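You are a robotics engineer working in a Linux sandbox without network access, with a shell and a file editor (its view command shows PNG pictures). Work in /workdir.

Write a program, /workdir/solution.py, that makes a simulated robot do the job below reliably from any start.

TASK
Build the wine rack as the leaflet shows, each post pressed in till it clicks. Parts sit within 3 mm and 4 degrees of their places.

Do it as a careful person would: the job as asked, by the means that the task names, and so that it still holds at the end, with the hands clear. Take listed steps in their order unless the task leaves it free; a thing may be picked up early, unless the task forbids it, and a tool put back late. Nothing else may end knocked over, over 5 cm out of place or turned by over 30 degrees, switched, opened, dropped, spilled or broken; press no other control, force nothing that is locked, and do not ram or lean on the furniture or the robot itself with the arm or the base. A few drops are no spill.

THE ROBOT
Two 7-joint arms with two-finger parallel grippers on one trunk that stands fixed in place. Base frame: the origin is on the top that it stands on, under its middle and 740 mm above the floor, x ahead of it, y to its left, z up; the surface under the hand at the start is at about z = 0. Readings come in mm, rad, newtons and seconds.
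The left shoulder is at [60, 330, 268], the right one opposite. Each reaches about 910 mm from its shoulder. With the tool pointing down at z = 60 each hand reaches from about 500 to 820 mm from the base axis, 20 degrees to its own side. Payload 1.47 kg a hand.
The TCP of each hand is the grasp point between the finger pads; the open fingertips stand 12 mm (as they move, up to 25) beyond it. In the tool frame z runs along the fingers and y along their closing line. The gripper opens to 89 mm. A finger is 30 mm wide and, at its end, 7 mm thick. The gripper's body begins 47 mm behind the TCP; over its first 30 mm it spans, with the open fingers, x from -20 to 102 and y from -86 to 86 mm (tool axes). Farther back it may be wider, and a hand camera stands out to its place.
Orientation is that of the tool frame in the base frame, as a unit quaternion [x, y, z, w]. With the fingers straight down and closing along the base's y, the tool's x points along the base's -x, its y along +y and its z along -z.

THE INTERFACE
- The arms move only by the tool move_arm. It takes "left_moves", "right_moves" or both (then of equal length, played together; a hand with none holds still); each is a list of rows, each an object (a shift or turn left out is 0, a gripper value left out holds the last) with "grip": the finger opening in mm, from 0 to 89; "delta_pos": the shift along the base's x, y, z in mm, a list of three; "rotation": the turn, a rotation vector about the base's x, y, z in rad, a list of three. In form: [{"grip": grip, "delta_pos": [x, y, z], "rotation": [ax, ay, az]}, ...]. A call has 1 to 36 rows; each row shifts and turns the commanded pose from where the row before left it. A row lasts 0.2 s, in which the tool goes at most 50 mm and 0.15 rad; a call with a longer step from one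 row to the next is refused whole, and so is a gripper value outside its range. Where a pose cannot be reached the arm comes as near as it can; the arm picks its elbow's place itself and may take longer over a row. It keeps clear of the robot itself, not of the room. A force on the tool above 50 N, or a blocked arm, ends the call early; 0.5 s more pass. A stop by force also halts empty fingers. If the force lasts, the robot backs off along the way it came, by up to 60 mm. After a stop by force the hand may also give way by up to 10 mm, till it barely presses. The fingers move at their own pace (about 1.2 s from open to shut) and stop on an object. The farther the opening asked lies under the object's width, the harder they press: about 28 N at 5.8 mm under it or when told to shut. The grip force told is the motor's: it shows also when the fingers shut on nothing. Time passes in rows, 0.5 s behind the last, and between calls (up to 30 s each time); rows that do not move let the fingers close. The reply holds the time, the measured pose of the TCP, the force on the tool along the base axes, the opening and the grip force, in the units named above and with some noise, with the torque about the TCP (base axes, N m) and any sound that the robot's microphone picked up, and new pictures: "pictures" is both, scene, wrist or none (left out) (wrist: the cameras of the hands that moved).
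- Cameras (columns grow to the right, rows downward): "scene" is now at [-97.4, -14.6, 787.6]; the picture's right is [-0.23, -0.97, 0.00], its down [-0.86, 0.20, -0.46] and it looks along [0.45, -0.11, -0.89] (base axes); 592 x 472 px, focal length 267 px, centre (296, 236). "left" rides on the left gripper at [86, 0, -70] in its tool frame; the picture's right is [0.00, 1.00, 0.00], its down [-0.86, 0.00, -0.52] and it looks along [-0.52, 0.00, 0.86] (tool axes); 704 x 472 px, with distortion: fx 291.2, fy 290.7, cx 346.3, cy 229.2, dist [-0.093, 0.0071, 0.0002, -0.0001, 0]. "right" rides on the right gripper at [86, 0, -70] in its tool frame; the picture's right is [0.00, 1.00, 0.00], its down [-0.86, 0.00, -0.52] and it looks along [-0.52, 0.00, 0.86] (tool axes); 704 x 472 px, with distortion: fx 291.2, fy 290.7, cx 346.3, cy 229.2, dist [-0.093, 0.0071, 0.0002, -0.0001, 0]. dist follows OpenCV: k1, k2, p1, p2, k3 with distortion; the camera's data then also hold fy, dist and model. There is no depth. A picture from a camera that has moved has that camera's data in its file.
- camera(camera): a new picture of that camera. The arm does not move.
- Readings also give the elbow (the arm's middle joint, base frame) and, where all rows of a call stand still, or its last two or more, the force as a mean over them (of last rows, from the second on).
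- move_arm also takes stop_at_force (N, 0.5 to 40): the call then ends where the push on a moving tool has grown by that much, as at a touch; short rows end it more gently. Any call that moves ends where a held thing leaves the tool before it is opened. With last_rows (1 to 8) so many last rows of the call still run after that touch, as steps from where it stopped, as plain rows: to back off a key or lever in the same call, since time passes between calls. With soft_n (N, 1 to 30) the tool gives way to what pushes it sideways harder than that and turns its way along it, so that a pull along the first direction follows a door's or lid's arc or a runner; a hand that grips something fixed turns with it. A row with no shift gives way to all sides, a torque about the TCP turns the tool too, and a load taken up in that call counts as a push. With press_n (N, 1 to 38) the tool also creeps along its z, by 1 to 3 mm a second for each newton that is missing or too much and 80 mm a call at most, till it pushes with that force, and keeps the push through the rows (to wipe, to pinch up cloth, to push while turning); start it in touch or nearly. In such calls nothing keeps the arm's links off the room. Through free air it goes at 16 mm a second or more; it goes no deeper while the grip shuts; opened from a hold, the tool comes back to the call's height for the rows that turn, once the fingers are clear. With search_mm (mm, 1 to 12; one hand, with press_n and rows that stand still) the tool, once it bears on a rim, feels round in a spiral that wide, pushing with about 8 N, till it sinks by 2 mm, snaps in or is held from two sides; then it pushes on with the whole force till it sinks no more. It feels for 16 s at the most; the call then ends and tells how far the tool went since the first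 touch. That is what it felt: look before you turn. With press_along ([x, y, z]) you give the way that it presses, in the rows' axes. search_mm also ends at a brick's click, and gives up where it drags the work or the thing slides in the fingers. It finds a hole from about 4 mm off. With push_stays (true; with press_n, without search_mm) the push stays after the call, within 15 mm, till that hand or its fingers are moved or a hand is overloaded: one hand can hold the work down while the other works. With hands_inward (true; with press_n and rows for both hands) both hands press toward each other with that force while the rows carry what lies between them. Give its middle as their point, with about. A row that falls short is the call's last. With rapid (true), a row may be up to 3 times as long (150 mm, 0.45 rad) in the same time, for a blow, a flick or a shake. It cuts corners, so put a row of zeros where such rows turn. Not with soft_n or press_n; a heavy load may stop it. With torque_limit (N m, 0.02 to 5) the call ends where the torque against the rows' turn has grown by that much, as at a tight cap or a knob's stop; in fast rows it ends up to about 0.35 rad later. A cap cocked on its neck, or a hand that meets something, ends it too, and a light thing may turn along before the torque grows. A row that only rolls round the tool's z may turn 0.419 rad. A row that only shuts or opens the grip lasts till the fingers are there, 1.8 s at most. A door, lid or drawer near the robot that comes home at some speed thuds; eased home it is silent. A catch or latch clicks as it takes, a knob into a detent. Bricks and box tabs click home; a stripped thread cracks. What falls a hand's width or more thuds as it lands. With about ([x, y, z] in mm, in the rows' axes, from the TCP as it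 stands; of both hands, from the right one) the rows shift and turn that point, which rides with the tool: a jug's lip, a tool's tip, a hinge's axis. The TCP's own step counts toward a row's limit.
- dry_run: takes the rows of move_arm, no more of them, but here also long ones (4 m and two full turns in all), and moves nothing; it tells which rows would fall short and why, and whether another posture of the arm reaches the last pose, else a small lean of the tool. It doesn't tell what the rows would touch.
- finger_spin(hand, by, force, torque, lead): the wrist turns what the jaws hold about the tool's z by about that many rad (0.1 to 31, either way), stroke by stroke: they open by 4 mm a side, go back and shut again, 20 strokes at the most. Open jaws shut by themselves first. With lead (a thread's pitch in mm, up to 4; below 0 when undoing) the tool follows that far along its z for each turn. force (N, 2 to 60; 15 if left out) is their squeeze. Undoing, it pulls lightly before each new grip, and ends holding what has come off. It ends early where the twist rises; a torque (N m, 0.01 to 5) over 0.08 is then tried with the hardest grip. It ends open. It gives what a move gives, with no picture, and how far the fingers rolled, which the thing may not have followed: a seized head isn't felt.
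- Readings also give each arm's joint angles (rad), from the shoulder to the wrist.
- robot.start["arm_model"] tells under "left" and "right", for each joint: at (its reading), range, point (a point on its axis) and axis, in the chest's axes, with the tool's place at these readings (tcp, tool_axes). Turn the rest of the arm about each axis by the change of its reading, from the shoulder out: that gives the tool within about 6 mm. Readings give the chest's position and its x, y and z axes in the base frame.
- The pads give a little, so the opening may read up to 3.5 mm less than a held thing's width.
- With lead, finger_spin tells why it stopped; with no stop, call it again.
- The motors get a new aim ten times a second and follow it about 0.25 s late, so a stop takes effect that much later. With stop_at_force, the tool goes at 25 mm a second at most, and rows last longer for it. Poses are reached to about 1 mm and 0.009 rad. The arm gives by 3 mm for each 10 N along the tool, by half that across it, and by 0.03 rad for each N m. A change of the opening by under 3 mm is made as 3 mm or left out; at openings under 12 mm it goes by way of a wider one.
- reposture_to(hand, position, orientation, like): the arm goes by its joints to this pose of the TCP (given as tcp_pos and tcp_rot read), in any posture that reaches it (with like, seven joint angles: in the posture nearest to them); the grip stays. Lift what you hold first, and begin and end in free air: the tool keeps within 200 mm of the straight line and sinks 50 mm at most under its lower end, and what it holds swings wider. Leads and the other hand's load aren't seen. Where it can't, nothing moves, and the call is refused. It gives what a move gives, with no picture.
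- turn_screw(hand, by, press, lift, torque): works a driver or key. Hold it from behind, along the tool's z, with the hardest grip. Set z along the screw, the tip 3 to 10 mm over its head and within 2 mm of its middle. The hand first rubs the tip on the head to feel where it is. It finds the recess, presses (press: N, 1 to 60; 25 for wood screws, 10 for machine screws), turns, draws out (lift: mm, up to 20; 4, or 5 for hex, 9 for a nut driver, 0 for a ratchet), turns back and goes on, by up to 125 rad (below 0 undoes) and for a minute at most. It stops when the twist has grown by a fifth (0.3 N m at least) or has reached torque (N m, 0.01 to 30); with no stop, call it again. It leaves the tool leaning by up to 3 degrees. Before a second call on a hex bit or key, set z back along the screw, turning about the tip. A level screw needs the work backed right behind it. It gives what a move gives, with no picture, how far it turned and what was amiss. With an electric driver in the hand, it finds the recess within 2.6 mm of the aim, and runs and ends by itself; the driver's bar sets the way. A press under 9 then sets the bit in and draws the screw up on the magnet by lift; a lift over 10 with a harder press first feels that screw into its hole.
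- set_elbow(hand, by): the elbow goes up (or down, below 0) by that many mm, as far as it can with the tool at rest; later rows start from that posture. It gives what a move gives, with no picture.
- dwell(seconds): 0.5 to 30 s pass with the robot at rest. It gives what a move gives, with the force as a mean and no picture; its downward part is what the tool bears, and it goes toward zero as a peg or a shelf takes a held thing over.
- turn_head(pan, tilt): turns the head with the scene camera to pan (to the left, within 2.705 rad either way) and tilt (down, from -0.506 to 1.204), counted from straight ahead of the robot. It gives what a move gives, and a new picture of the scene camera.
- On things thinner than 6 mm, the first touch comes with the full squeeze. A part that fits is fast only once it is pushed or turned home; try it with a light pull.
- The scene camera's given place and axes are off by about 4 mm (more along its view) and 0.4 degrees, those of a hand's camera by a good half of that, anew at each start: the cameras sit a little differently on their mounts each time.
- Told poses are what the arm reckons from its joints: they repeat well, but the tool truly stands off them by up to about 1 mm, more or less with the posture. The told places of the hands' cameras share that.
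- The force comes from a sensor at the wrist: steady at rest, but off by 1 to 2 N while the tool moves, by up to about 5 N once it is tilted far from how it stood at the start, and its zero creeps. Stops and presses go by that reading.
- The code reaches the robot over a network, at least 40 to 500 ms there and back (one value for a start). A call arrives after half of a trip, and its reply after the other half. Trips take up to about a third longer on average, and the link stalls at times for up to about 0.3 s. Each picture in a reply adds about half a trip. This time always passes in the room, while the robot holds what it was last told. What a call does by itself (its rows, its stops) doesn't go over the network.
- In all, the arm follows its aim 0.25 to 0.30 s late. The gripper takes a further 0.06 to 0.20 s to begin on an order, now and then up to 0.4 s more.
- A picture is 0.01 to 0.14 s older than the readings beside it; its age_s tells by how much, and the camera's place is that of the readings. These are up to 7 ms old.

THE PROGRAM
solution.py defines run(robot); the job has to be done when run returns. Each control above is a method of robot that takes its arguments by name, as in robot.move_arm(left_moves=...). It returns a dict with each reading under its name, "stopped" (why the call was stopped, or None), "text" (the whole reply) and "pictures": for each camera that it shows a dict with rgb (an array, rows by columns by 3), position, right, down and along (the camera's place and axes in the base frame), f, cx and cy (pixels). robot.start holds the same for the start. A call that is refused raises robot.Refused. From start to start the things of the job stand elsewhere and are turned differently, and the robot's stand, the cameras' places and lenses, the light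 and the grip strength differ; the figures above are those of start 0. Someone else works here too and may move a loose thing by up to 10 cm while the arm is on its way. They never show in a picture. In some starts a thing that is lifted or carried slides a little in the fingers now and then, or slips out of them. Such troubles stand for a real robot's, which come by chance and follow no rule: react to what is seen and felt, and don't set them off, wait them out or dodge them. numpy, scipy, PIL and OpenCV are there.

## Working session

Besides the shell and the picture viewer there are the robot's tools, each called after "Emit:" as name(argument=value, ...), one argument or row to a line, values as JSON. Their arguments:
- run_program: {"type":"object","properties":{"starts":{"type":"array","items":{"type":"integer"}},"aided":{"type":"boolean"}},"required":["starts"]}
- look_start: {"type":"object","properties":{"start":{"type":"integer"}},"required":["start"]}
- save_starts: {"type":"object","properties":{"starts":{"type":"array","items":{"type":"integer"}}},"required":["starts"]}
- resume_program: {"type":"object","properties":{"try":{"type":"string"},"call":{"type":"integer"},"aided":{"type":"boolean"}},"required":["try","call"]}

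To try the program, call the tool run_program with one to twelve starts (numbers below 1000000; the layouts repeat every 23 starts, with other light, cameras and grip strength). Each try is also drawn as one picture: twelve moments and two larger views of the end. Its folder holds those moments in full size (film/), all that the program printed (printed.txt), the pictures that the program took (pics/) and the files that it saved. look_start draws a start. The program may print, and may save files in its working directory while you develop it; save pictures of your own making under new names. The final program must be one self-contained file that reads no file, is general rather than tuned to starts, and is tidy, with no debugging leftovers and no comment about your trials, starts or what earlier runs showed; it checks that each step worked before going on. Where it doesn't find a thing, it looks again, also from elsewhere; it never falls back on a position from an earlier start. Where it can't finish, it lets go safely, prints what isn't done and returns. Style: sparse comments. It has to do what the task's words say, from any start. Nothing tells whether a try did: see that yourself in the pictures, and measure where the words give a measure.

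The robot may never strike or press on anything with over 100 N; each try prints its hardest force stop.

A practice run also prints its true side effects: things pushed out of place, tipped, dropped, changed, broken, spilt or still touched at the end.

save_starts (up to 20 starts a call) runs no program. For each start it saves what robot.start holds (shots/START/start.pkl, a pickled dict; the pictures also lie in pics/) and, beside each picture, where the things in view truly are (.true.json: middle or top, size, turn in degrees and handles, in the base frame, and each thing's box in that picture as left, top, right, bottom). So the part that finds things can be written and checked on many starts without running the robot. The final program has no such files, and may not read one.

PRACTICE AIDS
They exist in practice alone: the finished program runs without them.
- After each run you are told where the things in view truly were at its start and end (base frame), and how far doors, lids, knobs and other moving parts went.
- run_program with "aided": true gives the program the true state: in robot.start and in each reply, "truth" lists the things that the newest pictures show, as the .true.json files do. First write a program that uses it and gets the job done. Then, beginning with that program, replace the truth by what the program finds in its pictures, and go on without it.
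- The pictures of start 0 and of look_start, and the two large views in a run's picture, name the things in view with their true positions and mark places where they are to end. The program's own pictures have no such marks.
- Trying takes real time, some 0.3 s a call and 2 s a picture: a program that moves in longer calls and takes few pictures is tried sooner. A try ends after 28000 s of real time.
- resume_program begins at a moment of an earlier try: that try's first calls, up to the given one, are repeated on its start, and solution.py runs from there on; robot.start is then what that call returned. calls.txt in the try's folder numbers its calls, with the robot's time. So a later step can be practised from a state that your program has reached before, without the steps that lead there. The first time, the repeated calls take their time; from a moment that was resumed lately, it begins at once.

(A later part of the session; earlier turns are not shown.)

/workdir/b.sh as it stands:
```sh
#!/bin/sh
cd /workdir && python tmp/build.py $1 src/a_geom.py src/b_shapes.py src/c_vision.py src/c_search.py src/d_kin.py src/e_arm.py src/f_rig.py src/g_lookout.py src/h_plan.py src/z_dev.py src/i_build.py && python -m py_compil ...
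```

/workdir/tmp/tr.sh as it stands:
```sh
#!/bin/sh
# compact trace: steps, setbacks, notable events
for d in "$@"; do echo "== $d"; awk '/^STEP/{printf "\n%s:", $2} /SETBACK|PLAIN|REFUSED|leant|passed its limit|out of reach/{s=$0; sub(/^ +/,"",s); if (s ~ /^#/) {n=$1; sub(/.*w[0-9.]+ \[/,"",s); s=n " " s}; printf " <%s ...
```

Emit:
run_program(
  starts=[232,233,234,236,237,238,239,240],
)

```text
start 232: the program ran to its end; ended at 954 s after 570 calls; force stops 0; side effects: none; picture: runs/039_start232/film.png
truly, at the start (base frame, mm): wine rack base middle [238.0, -95.0, 18.0], turned -26.0 degrees; neck rail middle [595.0, -12.0, 18.0], turned 34.0 degrees; bottle rail middle [349.0, -280.0, 18.0], turned -8.0 degrees; neck rail middle [319.0, 180.0, 18.0], turned 155.0 degrees; bottle rail middle [349.0, -356.0, 18.0], turned -1.0 degrees; neck rail middle [365.0, 440.0, 18.0], turned 9.0 degrees; bottle rail middle [301.0, -409.0, 18.0], turned -2.0 degrees; top bar middle [546.0, 265.0, 16.0], turned 114.0 degrees; top bar middle [430.0, -624.0, 16.0], turned 115.0 degrees; rack post middle [245.0, 285.0, 51.0], turned -90.0 degrees; rack post middle [310.0, 285.0, 51.0], turned -90.0 degrees; rack post middle [245.0, -465.0, 51.0], turned -90.0 degrees; rack post middle [310.0, -465.0, 51.0], turned -90.0 degrees; rack post middle [375.0, 285.0, 51.0], turned -90.0 degrees; rack post middle [440.0, 285.0, 51.0], turned -90.0 degrees; rack post middle [375.0, -465.0, 51.0], turned -90.0 degrees
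truly, at the end (base frame, mm): wine rack base middle [238.0, -95.0, 18.0], turned -25.0 degrees; neck rail middle [265.0, -36.0, 142.0], turned -25.0 degrees; bottle rail middle [210.0, -154.0, 40.0], turned -25.0 degrees; neck rail middle [265.0, -36.0, 40.0], turned 155.0 degrees; bottle rail middle [210.0, -154.0, 142.0], turned -25.0 degrees; neck rail middle [266.0, -36.0, 244.0], turned -25.0 degrees; bottle rail middle [210.0, -154.0, 244.0], turned -25.0 degrees; top bar middle [337.0, -142.0, 264.0], turned 155.0 degrees; top bar middle [138.0, -48.0, 264.0], turned 154.0 degrees; rack post middle [166.0, 11.0, 193.0], turned -78.0 degrees; rack post middle [111.0, -108.0, 193.0], turned -151.0 degrees; rack post middle [365.0, -83.0, 193.0], turned -15.0 degrees; rack post middle [364.0, -83.0, 91.0], turned -89.0 degrees; rack post middle [111.0, -107.0, 91.0], turned -83.0 degrees; rack post middle [166.0, 11.0, 91.0], turned -44.0 degrees; leaflet middle [619.0, -434.0, 133.0], turned -94.0 degrees
The wine rack is built.

start 233: the program ran to its end; ended at 972 s after 564 calls; force stops 0; side effects: none; picture: runs/039_start233/film.png
truly, at the start (base frame, mm): wine rack base middle [261.0, 117.0, 18.0], turned -10.0 degrees; neck rail middle [335.0, 274.0, 18.0], turned 0.0 degrees; bottle rail middle [373.0, -117.0, 18.0], turned -34.0 degrees; neck rail middle [384.0, 321.0, 18.0], turned -2.0 degrees; bottle rail middle [517.0, -203.0, 18.0], turned -92.0 degrees; neck rail middle [310.0, 378.0, 18.0], turned 2.0 degrees; bottle rail middle [291.0, -249.0, 18.0], turned 8.0 degrees; top bar middle [183.0, 528.0, 16.0], turned 110.0 degrees; top bar middle [429.0, -439.0, 11.0], turned 105.0 degrees; rack post middle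 [245.0, 435.0, 51.0], turned -90.0 degrees; rack post middle [310.0, 435.0, 51.0], turned -90.0 degrees; rack post middle [245.0, -315.0, 51.0], turned -90.0 degrees; rack post middle [310.0, -315.0, 51.0], turned -90.0 degrees; rack post middle [375.0, 435.0, 51.0], turned -90.0 degrees; rack post middle [440.0, 435.0, 51.0], turned -90.0 degrees; rack post middle [375.0, -315.0, 51.0], turned -90.0 degrees
truly, at the end (base frame, mm): wine rack base middle [261.0, 117.0, 18.0], turned -10.0 degrees; neck rail middle [273.0, 181.0, 40.0], turned -10.0 degrees; bottle rail middle [250.0, 53.0, 40.0], turned -10.0 degrees; neck rail middle [273.0, 181.0, 142.0], turned -10.0 degrees; bottle rail middle [250.0, 53.0, 142.0], turned -10.0 degrees; neck rail middle [273.0, 181.0, 244.0], turned -10.0 degrees; bottle rail middle [249.0, 53.0, 244.0], turned -10.0 degrees; top bar middle [153.0, 136.0, 264.0], turned -11.0 degrees; top bar middle [369.0, 97.0, 264.0], turned 169.0 degrees; rack post middle [165.0, 200.0, 91.0], turned -146.0 degrees; rack post middle [141.0, 73.0, 91.0], turned 168.0 degrees; rack post middle [358.0, 33.0, 193.0], turned -47.0 degrees; rack post middle [382.0, 161.0, 193.0], turned -36.0 degrees; rack post middle [381.0, 161.0, 91.0], turned -148.0 degrees; rack post middle [358.0, 34.0, 91.0], turned -81.0 degrees; rack post middle [165.0, 200.0, 193.0], turned 57.0 degrees
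The wine rack is built.

start 234: the program ran to its end; ended at 962 s after 562 calls; force stops 0; side effects: none; picture: runs/039_start234/film.png
truly, at the start (base frame, mm): wine rack base middle [338.0, 130.0, 18.0], turned -73.0 degrees; neck rail middle [290.0, 331.0, 18.0], turned 3.0 degrees; bottle rail middle [142.0, 119.0, 18.0], turned 76.0 degrees; neck rail middle [333.0, 382.0, 18.0], turned 3.0 degrees; bottle rail middle [359.0, -123.0, 18.0], turned 4.0 degrees; neck rail middle [208.0, 448.0, 18.0], turned 1.0 degrees; bottle rail middle [136.0, -151.0, 18.0], turned 95.0 degrees; top bar middle [410.0, 668.0, 16.0], turned 99.0 degrees; top bar middle [335.0, -373.0, 16.0], turned 99.0 degrees; rack post middle [245.0, 535.0, 51.0], turned -90.0 degrees; rack post middle [310.0, 535.0, 51.0], turned -90.0 degrees; rack post middle [245.0, -215.0, 51.0], turned -90.0 degrees; rack post middle [310.0, -215.0, 51.0], turned -90.0 degrees; rack post middle [375.0, 535.0, 51.0], turned -90.0 degrees; rack post middle [440.0, 535.0, 51.0], turned -90.0 degrees; rack post middle [375.0, -215.0, 51.0], turned -90.0 degrees
truly, at the end (base frame, mm): wine rack base middle [338.0, 130.0, 18.0], turned -73.0 degrees; neck rail middle [400.0, 149.0, 142.0], turned 107.0 degrees; bottle rail middle [275.0, 111.0, 40.0], turned 107.0 degrees; neck rail middle [400.0, 150.0, 40.0], turned -73.0 degrees; bottle rail middle [275.0, 111.0, 142.0], turned 107.0 degrees; neck rail middle [400.0, 149.0, 244.0], turned -73.0 degrees; bottle rail middle [275.0, 111.0, 244.0], turned 107.0 degrees; top bar middle [305.0, 235.0, 264.0], turned -73.0 degrees; top bar middle [370.0, 25.0, 264.0], turned 107.0 degrees; rack post middle [432.0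, 44.0, 193.0], turned 72.0 degrees; rack post middle [307.0, 6.0, 193.0], turned -177.0 degrees; rack post middle [432.0, 44.0, 91.0], turned -65.0 degrees; rack post middle [243.0, 217.0, 91.0], turned -70.0 degrees; rack post middle [367.0, 254.0, 193.0], turned -125.0 degrees; rack post middle [243.0, 217.0, 193.0], turned -160.0 degrees; rack post middle [367.0, 255.0, 91.0], turned -6.0 degrees
The wine rack is built.

start 236: the program ran to its end; ended at 1171 s after 585 calls; force stops 0; side effects: none; picture: runs/039_start236/film.png
truly, at the start (base frame, mm): wine rack base middle [471.0, 110.0, 18.0], turned 179.0 degrees; neck rail middle [331.0, 245.0, 18.0], turned 6.0 degrees; bottle rail middle [382.0, -90.0, 18.0], turned 164.0 degrees; neck rail middle [306.0, 337.0, 18.0], turned -164.0 degrees; bottle rail middle [356.0, -176.0, 18.0], turned 178.0 degrees; neck rail middle [551.0, 350.0, 18.0], turned 62.0 degrees; bottle rail middle [314.0, -251.0, 18.0], turned -3.0 degrees; top bar middle [381.0, 575.0, 16.0], turned 107.0 degrees; top bar middle [324.0, -459.0, 18.0], turned -28.0 degrees; rack post middle [245.0, 435.0, 51.0], turned -90.0 degrees; rack post middle [310.0, 435.0, 51.0], turned -90.0 degrees; rack post middle [245.0, -315.0, 51.0], turned -90.0 degrees; rack post middle [310.0, -315.0, 51.0], turned -90.0 degrees; rack post middle [375.0, 435.0, 51.0], turned -90.0 degrees; rack post middle [440.0, 435.0, 51.0], turned -90.0 degrees; rack post middle [375.0, -315.0, 51.0], turned -90.0 degrees
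truly, at the end (base frame, mm): wine rack base middle [471.0, 110.0, 18.0], turned 179.0 degrees; neck rail middle [469.0, 45.0, 40.0], turned -1.0 degrees; bottle rail middle [473.0, 174.0, 40.0], turned 179.0 degrees; neck rail middle [470.0, 45.0, 142.0], turned 179.0 degrees; bottle rail middle [473.0, 174.0, 142.0], turned 179.0 degrees; neck rail middle [470.0, 45.0, 244.0], turned -2.0 degrees; bottle rail middle [472.0, 174.0, 244.0], turned -2.0 degrees; top bar middle [581.0, 107.0, 264.0], turned 179.0 degrees; top bar middle [361.0, 112.0, 264.0], turned -1.0 degrees; rack post middle [583.0, 172.0, 193.0], turned -140.0 degrees; rack post middle [363.0, 177.0, 193.0], turned -146.0 degrees; rack post middle [360.0, 47.0, 193.0], turned -68.0 degrees; rack post middle [579.0, 43.0, 91.0], turned -32.0 degrees; rack post middle [583.0, 172.0, 91.0], turned -110.0 degrees; rack post middle [580.0, 42.0, 193.0], turned -136.0 degrees; rack post middle [363.0, 177.0, 91.0], turned -50.0 degrees
The wine rack is built.

start 237: the program ran to its end; ended at 1090 s after 576 calls; force stops 0; side effects: none; picture: runs/039_start237/film.png
truly, at the start (base frame, mm): wine rack base middle [206.0, -84.0, 18.0], turned 67.0 degrees; neck rail middle [414.0, -1.0, 18.0], turned 93.0 degrees; bottle rail middle [483.0, 37.0, 18.0], turned -81.0 degrees; neck rail middle [221.0, 174.0, 18.0], turned 180.0 degrees; bottle rail middle [340.0, -285.0, 18.0], turned -8.0 degrees; neck rail middle [471.0, 263.0, 18.0], turned 12.0 degrees; bottle rail middle [416.0, -356.0, 18.0], turned 179.0 degrees; top bar middle [401.0, 495.0, 16.0], turned 70.0 degrees; top bar middle [343.0, -475.0, 20.0], turned -90.0 degrees; rack post middle [245.0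, 335.0, 51.0], turned -90.0 degrees; rack post middle [310.0, 335.0, 51.0], turned -90.0 degrees; rack post middle [245.0, -415.0, 51.0], turned -90.0 degrees; rack post middle [310.0, -415.0, 51.0], turned -90.0 degrees; rack post middle [375.0, 335.0, 51.0], turned -90.0 degrees; rack post middle [440.0, 335.0, 51.0], turned -90.0 degrees; rack post middle [375.0, -415.0, 51.0], turned -90.0 degrees
truly, at the end (base frame, mm): wine rack base middle [206.0, -92.0, 18.0], turned 70.0 degrees; neck rail middle [267.0, -113.0, 40.0], turned 70.0 degrees; bottle rail middle [144.0, -69.0, 142.0], turned -110.0 degrees; neck rail middle [267.0, -113.0, 142.0], turned -110.0 degrees; bottle rail middle [144.0, -70.0, 40.0], turned 70.0 degrees; neck rail middle [267.0, -113.0, 244.0], turned 70.0 degrees; bottle rail middle [144.0, -70.0, 244.0], turned -110.0 degrees; top bar middle [242.0, 12.0, 264.0], turned -110.0 degrees; top bar middle [168.0, -195.0, 264.0], turned -110.0 degrees; rack post middle [181.0, 34.0, 193.0], turned -102.0 degrees; rack post middle [107.0, -173.0, 91.0], turned -70.0 degrees; rack post middle [304.0, -10.0, 193.0], turned -100.0 degrees; rack post middle [107.0, -173.0, 193.0], turned 5.0 degrees; rack post middle [304.0, -10.0, 91.0], turned -81.0 degrees; rack post middle [230.0, -217.0, 91.0], turned -170.0 degrees; rack post middle [230.0, -217.0, 193.0], turned -41.0 degrees
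The wine rack is built.

start 238: the program ran to its end; ended at 929 s after 607 calls; force stops 0; side effects: none; picture: runs/039_start238/film.png
truly, at the start (base frame, mm): wine rack base middle [296.0, 175.0, 18.0], turned 175.0 degrees; neck rail middle [317.0, 336.0, 18.0], turned 11.0 degrees; bottle rail middle [351.0, -12.0, 18.0], turned 15.0 degrees; neck rail middle [245.0, 412.0, 18.0], turned -7.0 degrees; bottle rail middle [120.0, -83.0, 18.0], turned 73.0 degrees; neck rail middle [297.0, 472.0, 18.0], turned -1.0 degrees; bottle rail middle [354.0, -116.0, 18.0], turned 11.0 degrees; top bar middle [343.0, 595.0, 20.0], turned -90.0 degrees; top bar middle [323.0, -341.0, 16.0], turned 104.0 degrees; rack post middle [245.0, 535.0, 51.0], turned -90.0 degrees; rack post middle [310.0, 535.0, 51.0], turned -90.0 degrees; rack post middle [245.0, -215.0, 51.0], turned -90.0 degrees; rack post middle [310.0, -215.0, 51.0], turned -90.0 degrees; rack post middle [375.0, 535.0, 51.0], turned -90.0 degrees; rack post middle [440.0, 535.0, 51.0], turned -90.0 degrees; rack post middle [375.0, -215.0, 51.0], turned -90.0 degrees
truly, at the end (base frame, mm): wine rack base middle [296.0, 175.0, 18.0], turned 175.0 degrees; neck rail middle [301.0, 240.0, 40.0], turned -5.0 degrees; bottle rail middle [291.0, 110.0, 40.0], turned -5.0 degrees; neck rail middle [301.0, 240.0, 142.0], turned -5.0 degrees; bottle rail middle [291.0, 110.0, 142.0], turned 175.0 degrees; neck rail middle [300.0, 240.0, 244.0], turned -5.0 degrees; bottle rail middle [291.0, 110.0, 244.0], turned -5.0 degrees; top bar middle [405.0, 166.0, 264.0], turned -4.0 degrees; top bar middle [185.0, 185.0, 264.0], turned -4.0 degrees; rack post middle [411.0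, 231.0, 91.0], turned -162.0 degrees; rack post middle [191.0, 250.0, 91.0], turned -79.0 degrees; rack post middle [400.0, 101.0, 91.0], turned -102.0 degrees; rack post middle [181.0, 119.0, 193.0], turned -69.0 degrees; rack post middle [181.0, 120.0, 91.0], turned 163.0 degrees; rack post middle [410.0, 231.0, 193.0], turned -129.0 degrees; rack post middle [191.0, 249.0, 193.0], turned -130.0 degrees
The wine rack is built.

start 239: the program ran to its end; ended at 884 s after 573 calls; force stops 0; side effects: none; picture: runs/039_start239/film.png
truly, at the start (base frame, mm): wine rack base middle [257.0, -35.0, 18.0], turned -134.0 degrees; neck rail middle [267.0, 163.0, 18.0], turned -5.0 degrees; bottle rail middle [305.0, -238.0, 18.0], turned -4.0 degrees; neck rail middle [350.0, 212.0, 18.0], turned 0.0 degrees; bottle rail middle [353.0, -305.0, 18.0], turned 0.0 degrees; neck rail middle [315.0, 262.0, 18.0], turned -3.0 degrees; bottle rail middle [389.0, -361.0, 18.0], turned 0.0 degrees; top bar middle [602.0, 269.0, 16.0], turned 30.0 degrees; top bar middle [371.0, -581.0, 16.0], turned -50.0 degrees; rack post middle [245.0, 335.0, 51.0], turned -90.0 degrees; rack post middle [310.0, 335.0, 51.0], turned -90.0 degrees; rack post middle [245.0, -415.0, 51.0], turned -90.0 degrees; rack post middle [310.0, -415.0, 51.0], turned -90.0 degrees; rack post middle [375.0, 335.0, 51.0], turned -90.0 degrees; rack post middle [440.0, 335.0, 51.0], turned -90.0 degrees; rack post middle [375.0, -415.0, 51.0], turned -90.0 degrees
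truly, at the end (base frame, mm): wine rack base middle [257.0, -35.0, 18.0], turned -134.0 degrees; neck rail middle [304.0, -80.0, 40.0], turned -134.0 degrees; bottle rail middle [210.0, 10.0, 142.0], turned 46.0 degrees; neck rail middle [304.0, -80.0, 142.0], turned 46.0 degrees; bottle rail middle [210.0, 10.0, 40.0], turned 46.0 degrees; neck rail middle [305.0, -80.0, 244.0], turned 46.0 degrees; bottle rail middle [210.0, 11.0, 244.0], turned 46.0 degrees; top bar middle [293.0, 286.0, 24.0], turned -90.0 degrees; top bar middle [182.0, -114.0, 264.0], turned -134.0 degrees; rack post middle [380.0, -1.0, 193.0], turned -138.0 degrees; rack post middle [228.0, -159.0, 193.0], turned -165.0 degrees; rack post middle [286.0, 90.0, 193.0], turned -8.0 degrees; rack post middle [380.0, -1.0, 91.0], turned -33.0 degrees; rack post middle [286.0, 89.0, 91.0], turned -95.0 degrees; rack post middle [134.0, -69.0, 193.0], turned 162.0 degrees; rack post middle [134.0, -70.0, 91.0], turned -41.0 degrees
Not done, as the top bar slipped out of the left hand. Still to be put in: 1 x top bar

start 240: the program ran to its end; ended at 949 s after 560 calls; force stops 0; side effects: none; picture: runs/039_start240/film.png
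truly, at the start (base frame, mm): wine rack base middle [389.0, 255.0, 18.0], turned -3.0 degrees; neck rail middle [436.0, 404.0, 18.0], turned -177.0 degrees; bottle rail middle [319.0, -94.0, 18.0], turned -4.0 degrees; neck rail middle [190.0, 85.0, 18.0], turned 91.0 degrees; bottle rail middle [300.0, -142.0, 18.0], turned 0.0 degrees; bottle rail middle [319.0, -197.0, 18.0], turned 1.0 degrees; top bar middle [322.0, 629.0, 18.0], turned -27.0 degrees; top bar middle [292.0, -325.0, 20.0], turned -90.0 degrees; rack post middle [195.0, 485.0, 51.0], turned -90.0 degrees; rack post middle [260.0, 485.0, 51.0], turned -90.0 degrees; rack post middle [195.0, -265.0, 51.0], turned -90.0 degrees; rack post middle [260.0, -265.0, 51.0], turned -90.0 degrees; rack post middle [325.0, 485.0, 51.0], turned -90.0 degrees; rack post middle [390.0, 485.0, 51.0], turned -90.0 degrees; rack post middle [325.0, -265.0, 51.0], turned -90.0 degrees; rack post middle [390.0, -265.0, 51.0], turned -90.0 degrees
truly, at the end (base frame, mm): wine rack base middle [389.0, 255.0, 18.0], turned -2.0 degrees; neck rail middle [391.0, 320.0, 142.0], turned 178.0 degrees; bottle rail middle [387.0, 191.0, 142.0], turned -2.0 degrees; neck rail middle [392.0, 320.0, 40.0], turned 178.0 degrees; bottle rail middle [387.0, 191.0, 40.0], turned -2.0 degrees; neck rail middle [391.0, 320.0, 244.0], turned 178.0 degrees; bottle rail middle [387.0, 191.0, 244.0], turned -2.0 degrees; top bar middle [278.0, 259.0, 264.0], turned 178.0 degrees; top bar middle [498.0, 252.0, 264.0], turned -2.0 degrees; rack post middle [277.0, 195.0, 193.0], turned -180.0 degrees; rack post middle [497.0, 187.0, 193.0], turned -52.0 degrees; rack post middle [282.0, 324.0, 193.0], turned -26.0 degrees; rack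 post middle [497.0, 187.0, 91.0], turned 20.0 degrees; rack post middle [277.0, 195.0, 91.0], turned -165.0 degrees; rack post middle [501.0, 316.0, 193.0], turned -125.0 degrees; rack post middle [502.0, 316.0, 91.0], turned -44.0 degrees
The wine rack is built.
```

```bash
cd /workdir && ./b.sh -final; sh tmp/tr.sh $(cd runs; ls -d 039_*) | sed -E 's/ \| [0-9]+: [lr]( thumb)*//g; s/ search//g; s/<REFUSED[^>]*>/R/g; s/SETBACK //g; s/the top bar slipped out of the/slip/g' | cut -c1-600; grep -n -E "STEP 1[56]|SETBACK|pick|drag|DROP|identify|TURNED" runs/039_start239/trace.txt | sed -n '/STEP 15/,$p' | cut -c1-260
```

```text
2199 solution.py
== 039_start232
 <slip left hand> <slip right hand> <slip right hand> <a top bar is not where it was> thumb thumb
== 039_start233
 <slip left hand> <slip left hand> <slip left hand>
== 039_start234
 <slip left hand> <a top bar is not where it was> <slip left hand> <slip left hand> R thumb thumb
== 039_start236
 rack(1,-2,0.1°) rack(-3,-0,0.1°) <slip left hand> rack(2,1,-0.2°) thumb thumb <slip left hand> <slip right hand> <a top bar is not where it was> R thumb thumb
== 039_start237
 rack(3,3,1.8°) rack(-3,-8,-0.0°) rack(-1,-3,-0.2°) <slip left hand> <slip right hand> <slip left hand>
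== 039_start238
 rack(1,-3,0.2°) rack(-3,1,0.0°) <slip left hand> <a top bar is not where it was> <slip right hand> <slip right hand> rack(-1,2,0.2°) rack(1,-4,-0.2°) thumb thumb
== 039_start239
 <slip left hand> <slip right hand> <there is no room for the fingers at the top bar> <there is no room for the fingers at the top bar> <there is no room for the fingers at the top bar> <there is no room for the fingers at the top bar> <there is no room for the fingers at the top bar> <there is no room for the fingers at the top bar> <slip left hand> <slip left hand>
== 039_start240
 R R R R <slip left hand> <slip left hand> <slip left hand>
550:STEP 15 top bar call 344
551:  pick left [602.21 268.81  15.11 119.97  -0.14  -3.25] grasp [ 0.  0. 20.  0. -0.  0.] 44.0 0.73
569:DROP 15 top bar [248.05 300.03 177.93 -64.85 -16.88 -22.99]
572:SETBACK the top bar slipped out of the left hand
586:   identify top bar [ 147.67  170.32   24.09 -124.77   43.62   -1.25] [ 184.1   218.53    8.54 -125.34   -0.31   -0.05] [0.19 0.21 0.19 0.15 0.22 0.15 0.21 0.19 0.18 0.17 0.18 0.32] [0.28 0.25 0.24] 4 0.24
590:   identify top bar [ 164.22  205.36   21.72 -126.81   34.55   -6.52] [ 173.68  224.11   14.52 -121.3     0.14   -0.04] [0.25 0.29 0.22 0.22 0.56 0.43 0.51 0.32 0.37 0.36 0.57 0.42] [0.3  0.32 0.35] 2 0.68
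594:   identify top bar [ 157.45  167.62   65.03 -122.81   45.69   -2.23] [ 165.33  200.62   91.21 -117.71   48.51  -70.86] [0.19 0.2  0.19 0.14 0.22 0.22 0.21 0.2  0.19 0.23 0.2  0.26] [0.2  0.3  0.36] 3 0.23
598:   identify top bar [ 136.71  154.54    5.78 -124.77   43.62   -1.25] [ 178.35  213.43   29.51 -123.61    0.22   -0.2 ] [0.21 0.24 0.23 0.17 0.21 0.19 0.18 0.21 0.17 0.17 0.22 0.19] [0.28 0.25 0.24] 4 0.46
602:   identify top bar [ 151.13  187.87    6.67 -126.81   34.55   -6.52] [ 158.99  228.97   11.46 -109.47   -0.28  -91.88] [0.2  0.21 0.16 0.14 0.38 0.33 0.43 0.29 0.26 0.27 0.37 0.31] [0.32 0.28 0.71] 2 0.98
603:STEP 15 top bar call 373
604:  pick right [ 371.36 -582.55   15.4    40.16    0.11  178.45] grasp [-25.  -0. -15.   0.   0. 180.] 44.0 1.62
618:SETBACK the top bar slipped out of the right hand
631:   identify top bar [ 158.32  175.77   48.29 -122.94   37.96   -3.27] [ 180.6   215.62   16.24 -123.04    0.     -0.12] [0.19 0.2  0.18 0.13 0.35 0.23 0.26 0.26 0.24 0.2  0.33 0.27] [0.31 0.25 0.32] 3 0.4
635:   identify top bar [157.39 149.71  80.03  83.81  41.91   0.24] [168.54 214.17  29.03  83.    -0.04   0.07] [0.16 0.14 0.17 0.14 0.36 0.3  0.36 0.31 0.3  0.28 0.29 0.34] [0.28 0.38 0.41] 4 0.54
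639:   identify top bar [155.36  35.11 299.68  78.39  33.53  -7.38] [152.8   35.81 292.51  76.98  33.37  62.33] [0.18 0.21 0.15 0.17 0.17 0.15 0.2  0.19 0.14 0.13 0.18 0.18] [0.17 0.19 0.2 ] 4 0.01
643:   identify top bar [ 146.94  158.22   31.97 -122.94   37.96   -3.27] [ 159.75  227.71   15.22 -109.68    1.25  -94.29] [0.21 0.2  0.16 0.12 0.23 0.17 0.18 0.17 0.22 0.19 0.14 0.27] [0.25 0.39 0.6 ] 4 0.89
647:   identify top bar [159.53 169.34  62.31  83.81  41.91   0.24] [158.42 218.93  19.03  70.32  -1.27  90.61] [0.17 0.13 0.2  0.15 0.41 0.45 0.37 0.23 0.31 0.37 0.35 0.37] [0.47 0.38 0.41] 4 0.89
651:   identify top bar [159.81  56.77 285.03  78.39  33.53  -7.38] [162.    53.88 287.52  79.86  33.32  76.12] [0.21 0.16 0.18 0.19 0.14 0.15 0.16 0.17 0.13 0.14 0.18 0.17] [0.18 0.3  0.19] 4 0.01
655:   identify top bar [ 169.69  193.33   64.61 -122.94   37.96   -3.27] [ 161.7   198.71   35.73 -110.25    2.41  -36.15] [0.22 0.25 0.22 0.17 0.43 0.33 0.33 0.25 0.34 0.27 0.35 0.34] [0.48 0.33 0.43] 4 0.7
659:   identify top bar [155.26 130.08  97.76  83.81  41.91   0.24] [176.95 208.64  47.56  79.08  37.17 -27.7 ] [0.15 0.13 0.15 0.15 0.36 0.26 0.32 0.26 0.29 0.25 0.29 0.29] [0.39 0.42 0.43] 4 0.95
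663:   identify top bar [150.91  13.44 314.34  78.39  33.53  -7.38] [133.15 -76.42 379.19  80.51  39.62  34.18] [0.18 0.2  0.2  0.14 0.18 0.18 0.18 0.19 0.15 0.15 0.2  0.21] [0.18 0.22 0.24] 4 0.02
667:   identify top bar [ 166.03  171.15   47.88 -122.94   37.96   -3.27] [ 178.14  200.2    64.33 -128.25   40.08   -6.02] [0.16 0.14 0.16 0.11 0.25 0.2  0.22 0.18 0.3  0.17 0.27 0.2 ] [0.24 0.37 0.39] 3 0.4
671:   identify top bar [148.45 150.7   80.06  83.81  41.91   0.24] [176.53 221.48  29.46  77.52  35.92 -22.81] [0.17 0.1  0.16 0.11 0.21 0.37 0.34 0.35 0.18 0.31 0.26 0.34] [0.35 0.37 0.41] 4 0.7
675:   identify top bar [146.49  36.28 298.72  78.39  33.53  -7.38] [141.49  41.57 289.76  77.39  34.56  43.85] [0.14 0.14 0.14 0.13 0.23 0.25 0.16 0.21 0.22 0.18 0.15 0.21] [0.23 0.26 0.26] 4 0.01
679:   identify top bar [ 150.6   180.39   48.69 -122.94   37.96   -3.27] [ 171.18  224.45   17.61 -117.15    0.07   -0.14] [0.21 0.19 0.16 0.14 0.22 0.24 0.3  0.25 0.18 0.21 0.27 0.31] [0.29 0.34 0.35] 3 0.69
683:   identify top bar [166.34 148.71  80.01  83.81  41.91   0.24] [162.36 162.01  71.79  86.69  35.28  46.38] [0.27 0.38 0.2  0.16 0.35 0.3  0.35 0.31 0.32 0.26 0.3  0.34] [0.36 0.53 0.42] 2 0.8
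687:   identify top bar [164.23  33.93 300.64  78.39  33.53  -7.38] [158.94  33.08 299.59  79.09  34.89  71.38] [0.24 0.26 0.2  0.25 0.19 0.2  0.21 0.16 0.19 0.17 0.21 0.15] [0.19 0.21 0.22] 4 0.01
698:   identify top bar [ 357.51 -553.95   13.52   23.13    1.06   -0.24] [ 354.3  -546.97   10.68   22.99   -0.22   90.79] [0.6  0.44 0.55 0.7  0.64 0.63 0.71 0.56 0.46 0.41 0.55 0.51] [0.55 0.71 0.71] 4 0.99
699:STEP 15 top bar call 406
700:  pick right [ 354.3  -546.97   10.68   22.99   -0.22   90.79] grasp [ 25. -25.   7.  -0.   0.  90.] 40.0 0.52
784:STEP 16 top bar call 464
785:  pick right [ 158.99  228.97   11.46 -109.47   -0.28  -91.88] grasp [ 25. -20.   7.  -0.   0.  90.] 31.0 4.44
798:SETBACK there is no room for the fingers at the top bar
800:STEP 16 top bar call 475
801:  pick right [ 158.69  228.86   11.43 -109.67    0.36  -91.81] grasp [ 25. -25.   7.  -0.   0.  90.] 31.0 3.54
810:SETBACK there is no room for the fingers at the top bar
812:STEP 16 top bar call 482
813:  pick right [ 158.72  228.62   11.44 -109.67    0.53  -91.9 ] grasp [ 25. -20.   7.  -0.   0.  90.] 31.0 3.49
822:SETBACK there is no room for the fingers at the top bar
824:STEP 16 top bar call 489
825:  pick right [ 158.63  228.73   11.43 -109.67    0.8   -91.93] grasp [ 25. -25.   7.  -0.   0.  90.] 31.0 3.45
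834:SETBACK there is no room for the fingers at the top bar
836:STEP 16 top bar call 496
837:  pick right [ 158.61  228.89   11.38 -109.66    0.83  -92.01] grasp [-25.  25.   7.   0.   0. -90.] 31.0 5.4
849:SETBACK there is no room for the fingers at the top bar
851:STEP 16 top bar call 506
852:  pick right [ 158.45  229.77   11.36 -109.57   -0.01  -92.19] grasp [-25.  20.   7.   0.   0. -90.] 31.0 5.85
862:SETBACK there is no room for the fingers at the top bar
864:STEP 16 top bar call 514
865:  pick left [ 157.78  229.28   11.35 -109.51   -0.38  -92.66] grasp [-25.    23.03   7.    15.     0.   -90.  ] 40.0 6.67
886:DROP 16 top bar [308.91 338.54 152.73 144.24  10.27 116.21]
889:SETBACK the top bar slipped out of the left hand
903:   identify top bar [ 182.96 -110.31  289.78  138.41   -0.95   -1.96] [ 181.27 -109.34  281.17  136.15   -0.03   -5.47] [0.25 0.   0.06 0.05 0.61 0.19 0.45 0.25 0.45 0.22 0.34 0.29] [0.43 0.45 0.64] 4 0.6
907:   identify top bar [208.51 -98.72 294.13 141.05   7.34   3.3 ] [ 205.8  -106.39  281.47  136.     -0.19   -3.32] [0.07 0.   0.03 0.03 0.39 0.31 0.26 0.22 0.18 0.22 0.27 0.23] [0.35 0.43 0.44] 4 0.59
911:   identify top bar [320.97 150.94 219.26  94.69  45.43   2.67] [312.41 212.97 134.86  96.65  51.27 -54.92] [0.43 0.33 0.28 0.34 0.23 0.26 0.32 0.23 0.14 0.28 0.26 0.28] [0.54 0.42 0.47] 3 0.5
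915:   identify top bar [192.4  -56.85 311.59 150.46  16.54   8.2 ] [246.76 -78.29 323.25 151.21  12.78 -89.77] [0.07 0.09 0.08 0.08 0.12 0.16 0.21 0.19 0.18 0.2  0.21 0.2 ] [0.23 0.26 0.25] 4 0.4
919:   identify top bar [163.12 -92.7  290.22 138.41  -0.95  -1.96] [ 181.24 -109.34  281.18  136.15   -0.03   -5.41] [0.36 0.37 0.08 0.08 0.54 0.16 0.4  0.17 0.38 0.22 0.36 0.28] [0.45 0.44 0.64] 4 0.6
923:   identify top bar [188.04 -82.17 290.75 141.05   7.34   3.3 ] [188.45 -89.71 281.54 135.98  -0.21  -3.15] [0.07 0.41 0.04 0.03 0.41 0.27 0.32 0.17 0.29 0.23 0.29 0.23] [0.31 0.29 0.47] 4 0.59
927:   identify top bar [319.44 169.5  200.36  94.69  45.43   2.67] [314.64 175.97 186.16  94.48  44.79 100.77] [0.59 0.41 0.36 0.52 0.33 0.37 0.49 0.32 0.26 0.33 0.5  0.35] [0.62 0.61 0.59] 2 0.5
931:   identify top bar [ 202.8  -127.92  289.34  138.41   -0.95   -1.96] [ 181.24 -109.34  281.18  136.15   -0.03   -5.38] [0.24 0.29 0.03 0.03 0.58 0.35 0.39 0.24 0.37 0.18 0.37 0.38] [0.63 0.44 0.64] 4 0.6
935:   identify top bar [ 228.97 -115.26  297.52  141.05    7.34    3.3 ] [ 205.87 -101.37  284.62  143.68    6.43   -3.22] [0.11 0.29 0.06 0.05 0.3  0.2  0.2  0.2  0.22 0.19 0.2  0.22] [0.24 0.3  0.37] 4 0.59
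939:   identify top bar [322.49 132.39 238.16  94.69  45.43   2.67] [329.03 215.65 157.51  89.99  38.12  -4.31] [0.28 0.2  0.22 0.24 0.14 0.24 0.21 0.15 0.1  0.2  0.29 0.19] [0.33 0.31 0.41] 4 0.5
943:   identify top bar [ 176.99 -117.03  289.47  138.41   -0.95   -1.96] [ 181.24 -109.33  281.18  136.15   -0.03   -5.41] [0.51 0.   0.61 0.42 0.52 0.42 0.2  0.34 0.36 0.35 0.22 0.27] [0.51 0.41 0.64] 4 0.6
947:   identify top bar [ 202.81 -105.66  294.65  141.05    7.34    3.3 ] [ 205.8  -106.43  281.45  135.95   -0.24   -3.26] [0.26 0.72 0.27 0.26 0.41 0.36 0.24 0.14 0.35 0.26 0.28 0.09] [0.33 0.57 0.45] 4 0.59
951:   identify top bar [311.98 150.51 219.55  94.69  45.43   2.67] [295.64 220.86 113.53  96.89  51.25  41.29] [0.34 0.51 0.34 0.43 0.3  0.33 0.33 0.28 0.24 0.28 0.32 0.36] [0.41 0.41 0.47] 3 0.5
955:   identify top bar [ 188.94 -103.59  290.09  138.41   -0.95   -1.96] [ 186.26 -114.27  281.22  136.14   -0.07   -5.07] [0.26 0.   0.21 0.18 0.16 0.34 0.17 0.33 0.18 0.4  0.23 0.43] [0.43 0.43 0.39] 4 0.6
959:   identify top bar [214.21 -91.77 293.62 141.05   7.34   3.3 ] [212.22 -93.77 284.2  147.23   9.97  41.59] [0.04 0.54 0.02 0.02 0.18 0.12 0.2  0.13 0.17 0.2  0.2  0.22] [0.21 0.26 0.41] 4 0.2
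963:   identify top bar [329.95 151.38 218.96  94.69  45.43   2.67] [321.22 226.44 127.2   94.31  44.77  -2.86] [0.17 0.1  0.14 0.22 0.29 0.24 0.31 0.15 0.28 0.26 0.29 0.17] [0.58 0.57 0.4 ] 4 0.5
975:   identify top bar [ 290.73  276.36   22.82 -107.96   11.15    0.35] [ 283.86  280.69   22.53 -109.02    9.05  -95.61] [0.51 0.36 0.66 0.54 0.58 0.56 0.55 0.39 0.39 0.43 0.72 0.55] [0.69 0.55 0.72] 4 0.99
976:STEP 16 top bar call 557
977:  pick left [ 283.86  280.69   22.53 -109.02    9.05  -95.61] grasp [ 25. -20.   7.  -0.   0.  90.] 40.0 2.33
994:DROP 16 top bar [289.24 306.15  83.42 -95.32  -4.61 -96.87]
997:SETBACK the top bar slipped out of the left hand
```

```bash
cd /workdir/tmp; cat s2.py | head -40; echo ------; cat r1.py | head -40; sed -n 785,798p ../runs/039_start239/trace.txt | cut -c1-200
```

```text
import sys,glob,re,numpy as np
np.set_printoptions(precision=2,suppress=True,linewidth=160)
def arr(s): return np.array([float(x) for x in re.search(r'\[([^\]]*)\]',s)[1].split()])
rows=[]; n={}
for r in sys.argv[1:]:
    for d in sorted(glob.glob(f'runs/{r}_*')):
        step=None; L=open(d+'/trace.txt').read().split('\n')
        for i,l in enumerate(L):
            if l.startswith('STEP'): step=l.split(' call')[0][5:]
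            if l.startswith('  pick'): g=arr(l.split('grasp')[1])
            if l.startswith('    down'):
                dn=arr(l); k='rail' if 'rail' in step else step.split()[-1]; n[k]=n.get(k,0)+1
                ss=[arr(x) for x in L[i+1:i+8] if x.startswith('    search')]
                if ss and k!='post': rows.append((k,d[5:],step,g[[0,4]].round(),dn,ss))
print(n)
for r in sorted(rows,key=lambda r:(r[0],r[4][2])): print(*r[1:5],*r[5])
------
from dv import *
import re
from e_arm import *
start=pickle.load(open('/workdir/shots/0/start.pkl','rb')); A={h:Arm(h,start) for h in HANDS}
seen=set()
for f in sorted(glob.glob('/workdir/runs/03[0-4]_*/trace.txt')+glob.glob('/workdir/runs/029_*/trace.txt')):
    w={}
    for l in open(f):
        m=re.match(r'   #\d+ t=\S+ (left|right) .* w([\d.]+)',l)
        if m: w[m[1]]=float(m[2])
        if 'REFUSED' in l and l not in seen:
            seen.add(l)
            p,b,a=[np.array(x.split(),float) for x in re.findall(r'\[([^\]]*)\]',l)]
            arm=min(A.values(),key=lambda r:np.linalg.norm(r.kin.forward(b)[:3,3]-p[:3]))
            line=np.linspace(a,b,21); T=arm.kin.forward(line); P=T[:,:3,3]
            dev=np.linalg.norm(P-np.linspace(P[0],P[-1],21),axis=1).max(); dip=P[[0,-1],2].min()-P[:,2].min()
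            ang=max(gap_between(t,blend(T[0],T[-1],k/20))[1] for k,t in enumerate(T))
            up=[np.arccos(np.clip(t[2,:3]@T[0][2,:3],-1,1)) for t in T]
            limbs,hand=arm.solids_at(line,gripper_solids(22))
            pole=clearance(np.concatenate([limbs,hand],1),POLE,200).min()
            print(f[14:26],arm.name[0],'w%2.0f'%w.get(arm.name,-1),'dev %3.0f dip %2.0f ang %.2f tilt max %.2f end %.2f pole %3.0f own %3.0f'%(dev,dip,ang,max(up),up[-1],pole,arm.own_room(limbs,hand,200).min()),'q1',a[1],b[1],'q5',a[5],b[5],l.split(']')[-1][:22])
  pick right [ 158.99  228.97   11.46 -109.47   -0.28  -91.88] grasp [ 25. -20.   7.  -0.   0.  90.] 31.0 4.44
   #465 t=674/1008 left rep dq 0.07  -> [466.0, 214.0, 354.9] F[0.6, 0.5, 0.4] w43.1 
   #466 t=677/1010 left rep dq 0.08  -> [358.8, 647.0, 351.8] F[-0.1, 0.4, 0.2] w43.1 
   #467 t=678/1011 right 1 rows [0 0 0] 31.0  -> [357.5, -648.7, 351.5] F[0.4, 0.7, -0.1] w30.8 
   #468 t=680/1013 right rep dq 0.07  -> [558.7, -278.3, 333.4] F[0.5, 0.4, -0.2] w30.8 
   #469 t=683/1015 right rep dq 0.04  -> [359.8, 146.0, 277.9] F[0.6, 0.7, -0.1] w30.8 
   #470 t=684/1016 right rep dq 0.04  -> [161.8, 201.2, 141.2] F[0.7, 0.9, -0.2] w30.8 
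   #471 t=686/1017 right 1 rows [-0.2  0.2  0. ]   -> [160.8, 202.3, 141.3] F[0.5, 0.6, -0.2] w30.8 
      red 0 1.0 [1.]
    confirm top bar [ 158.58  229.1    11.45 -109.69    0.01  -91.8 ] [-0.4   0.12 -0.01] 0.88 0.88 129.0
   #473 t=687/1019 right 4 rows [ -3.    0.8 -83.5]   -> [158.0, 203.1, 57.9] F[0.6, 0.8, -0.3] w30.8 
      red 0 0.0 [0.]
    confirm top bar [ 158.69  228.86   11.43 -109.67    0.36  -91.81] [ 0.11 -0.23 -0.01] 0.9 0.9 110.0
SETBACK there is no room for the fingers at the top bar
```

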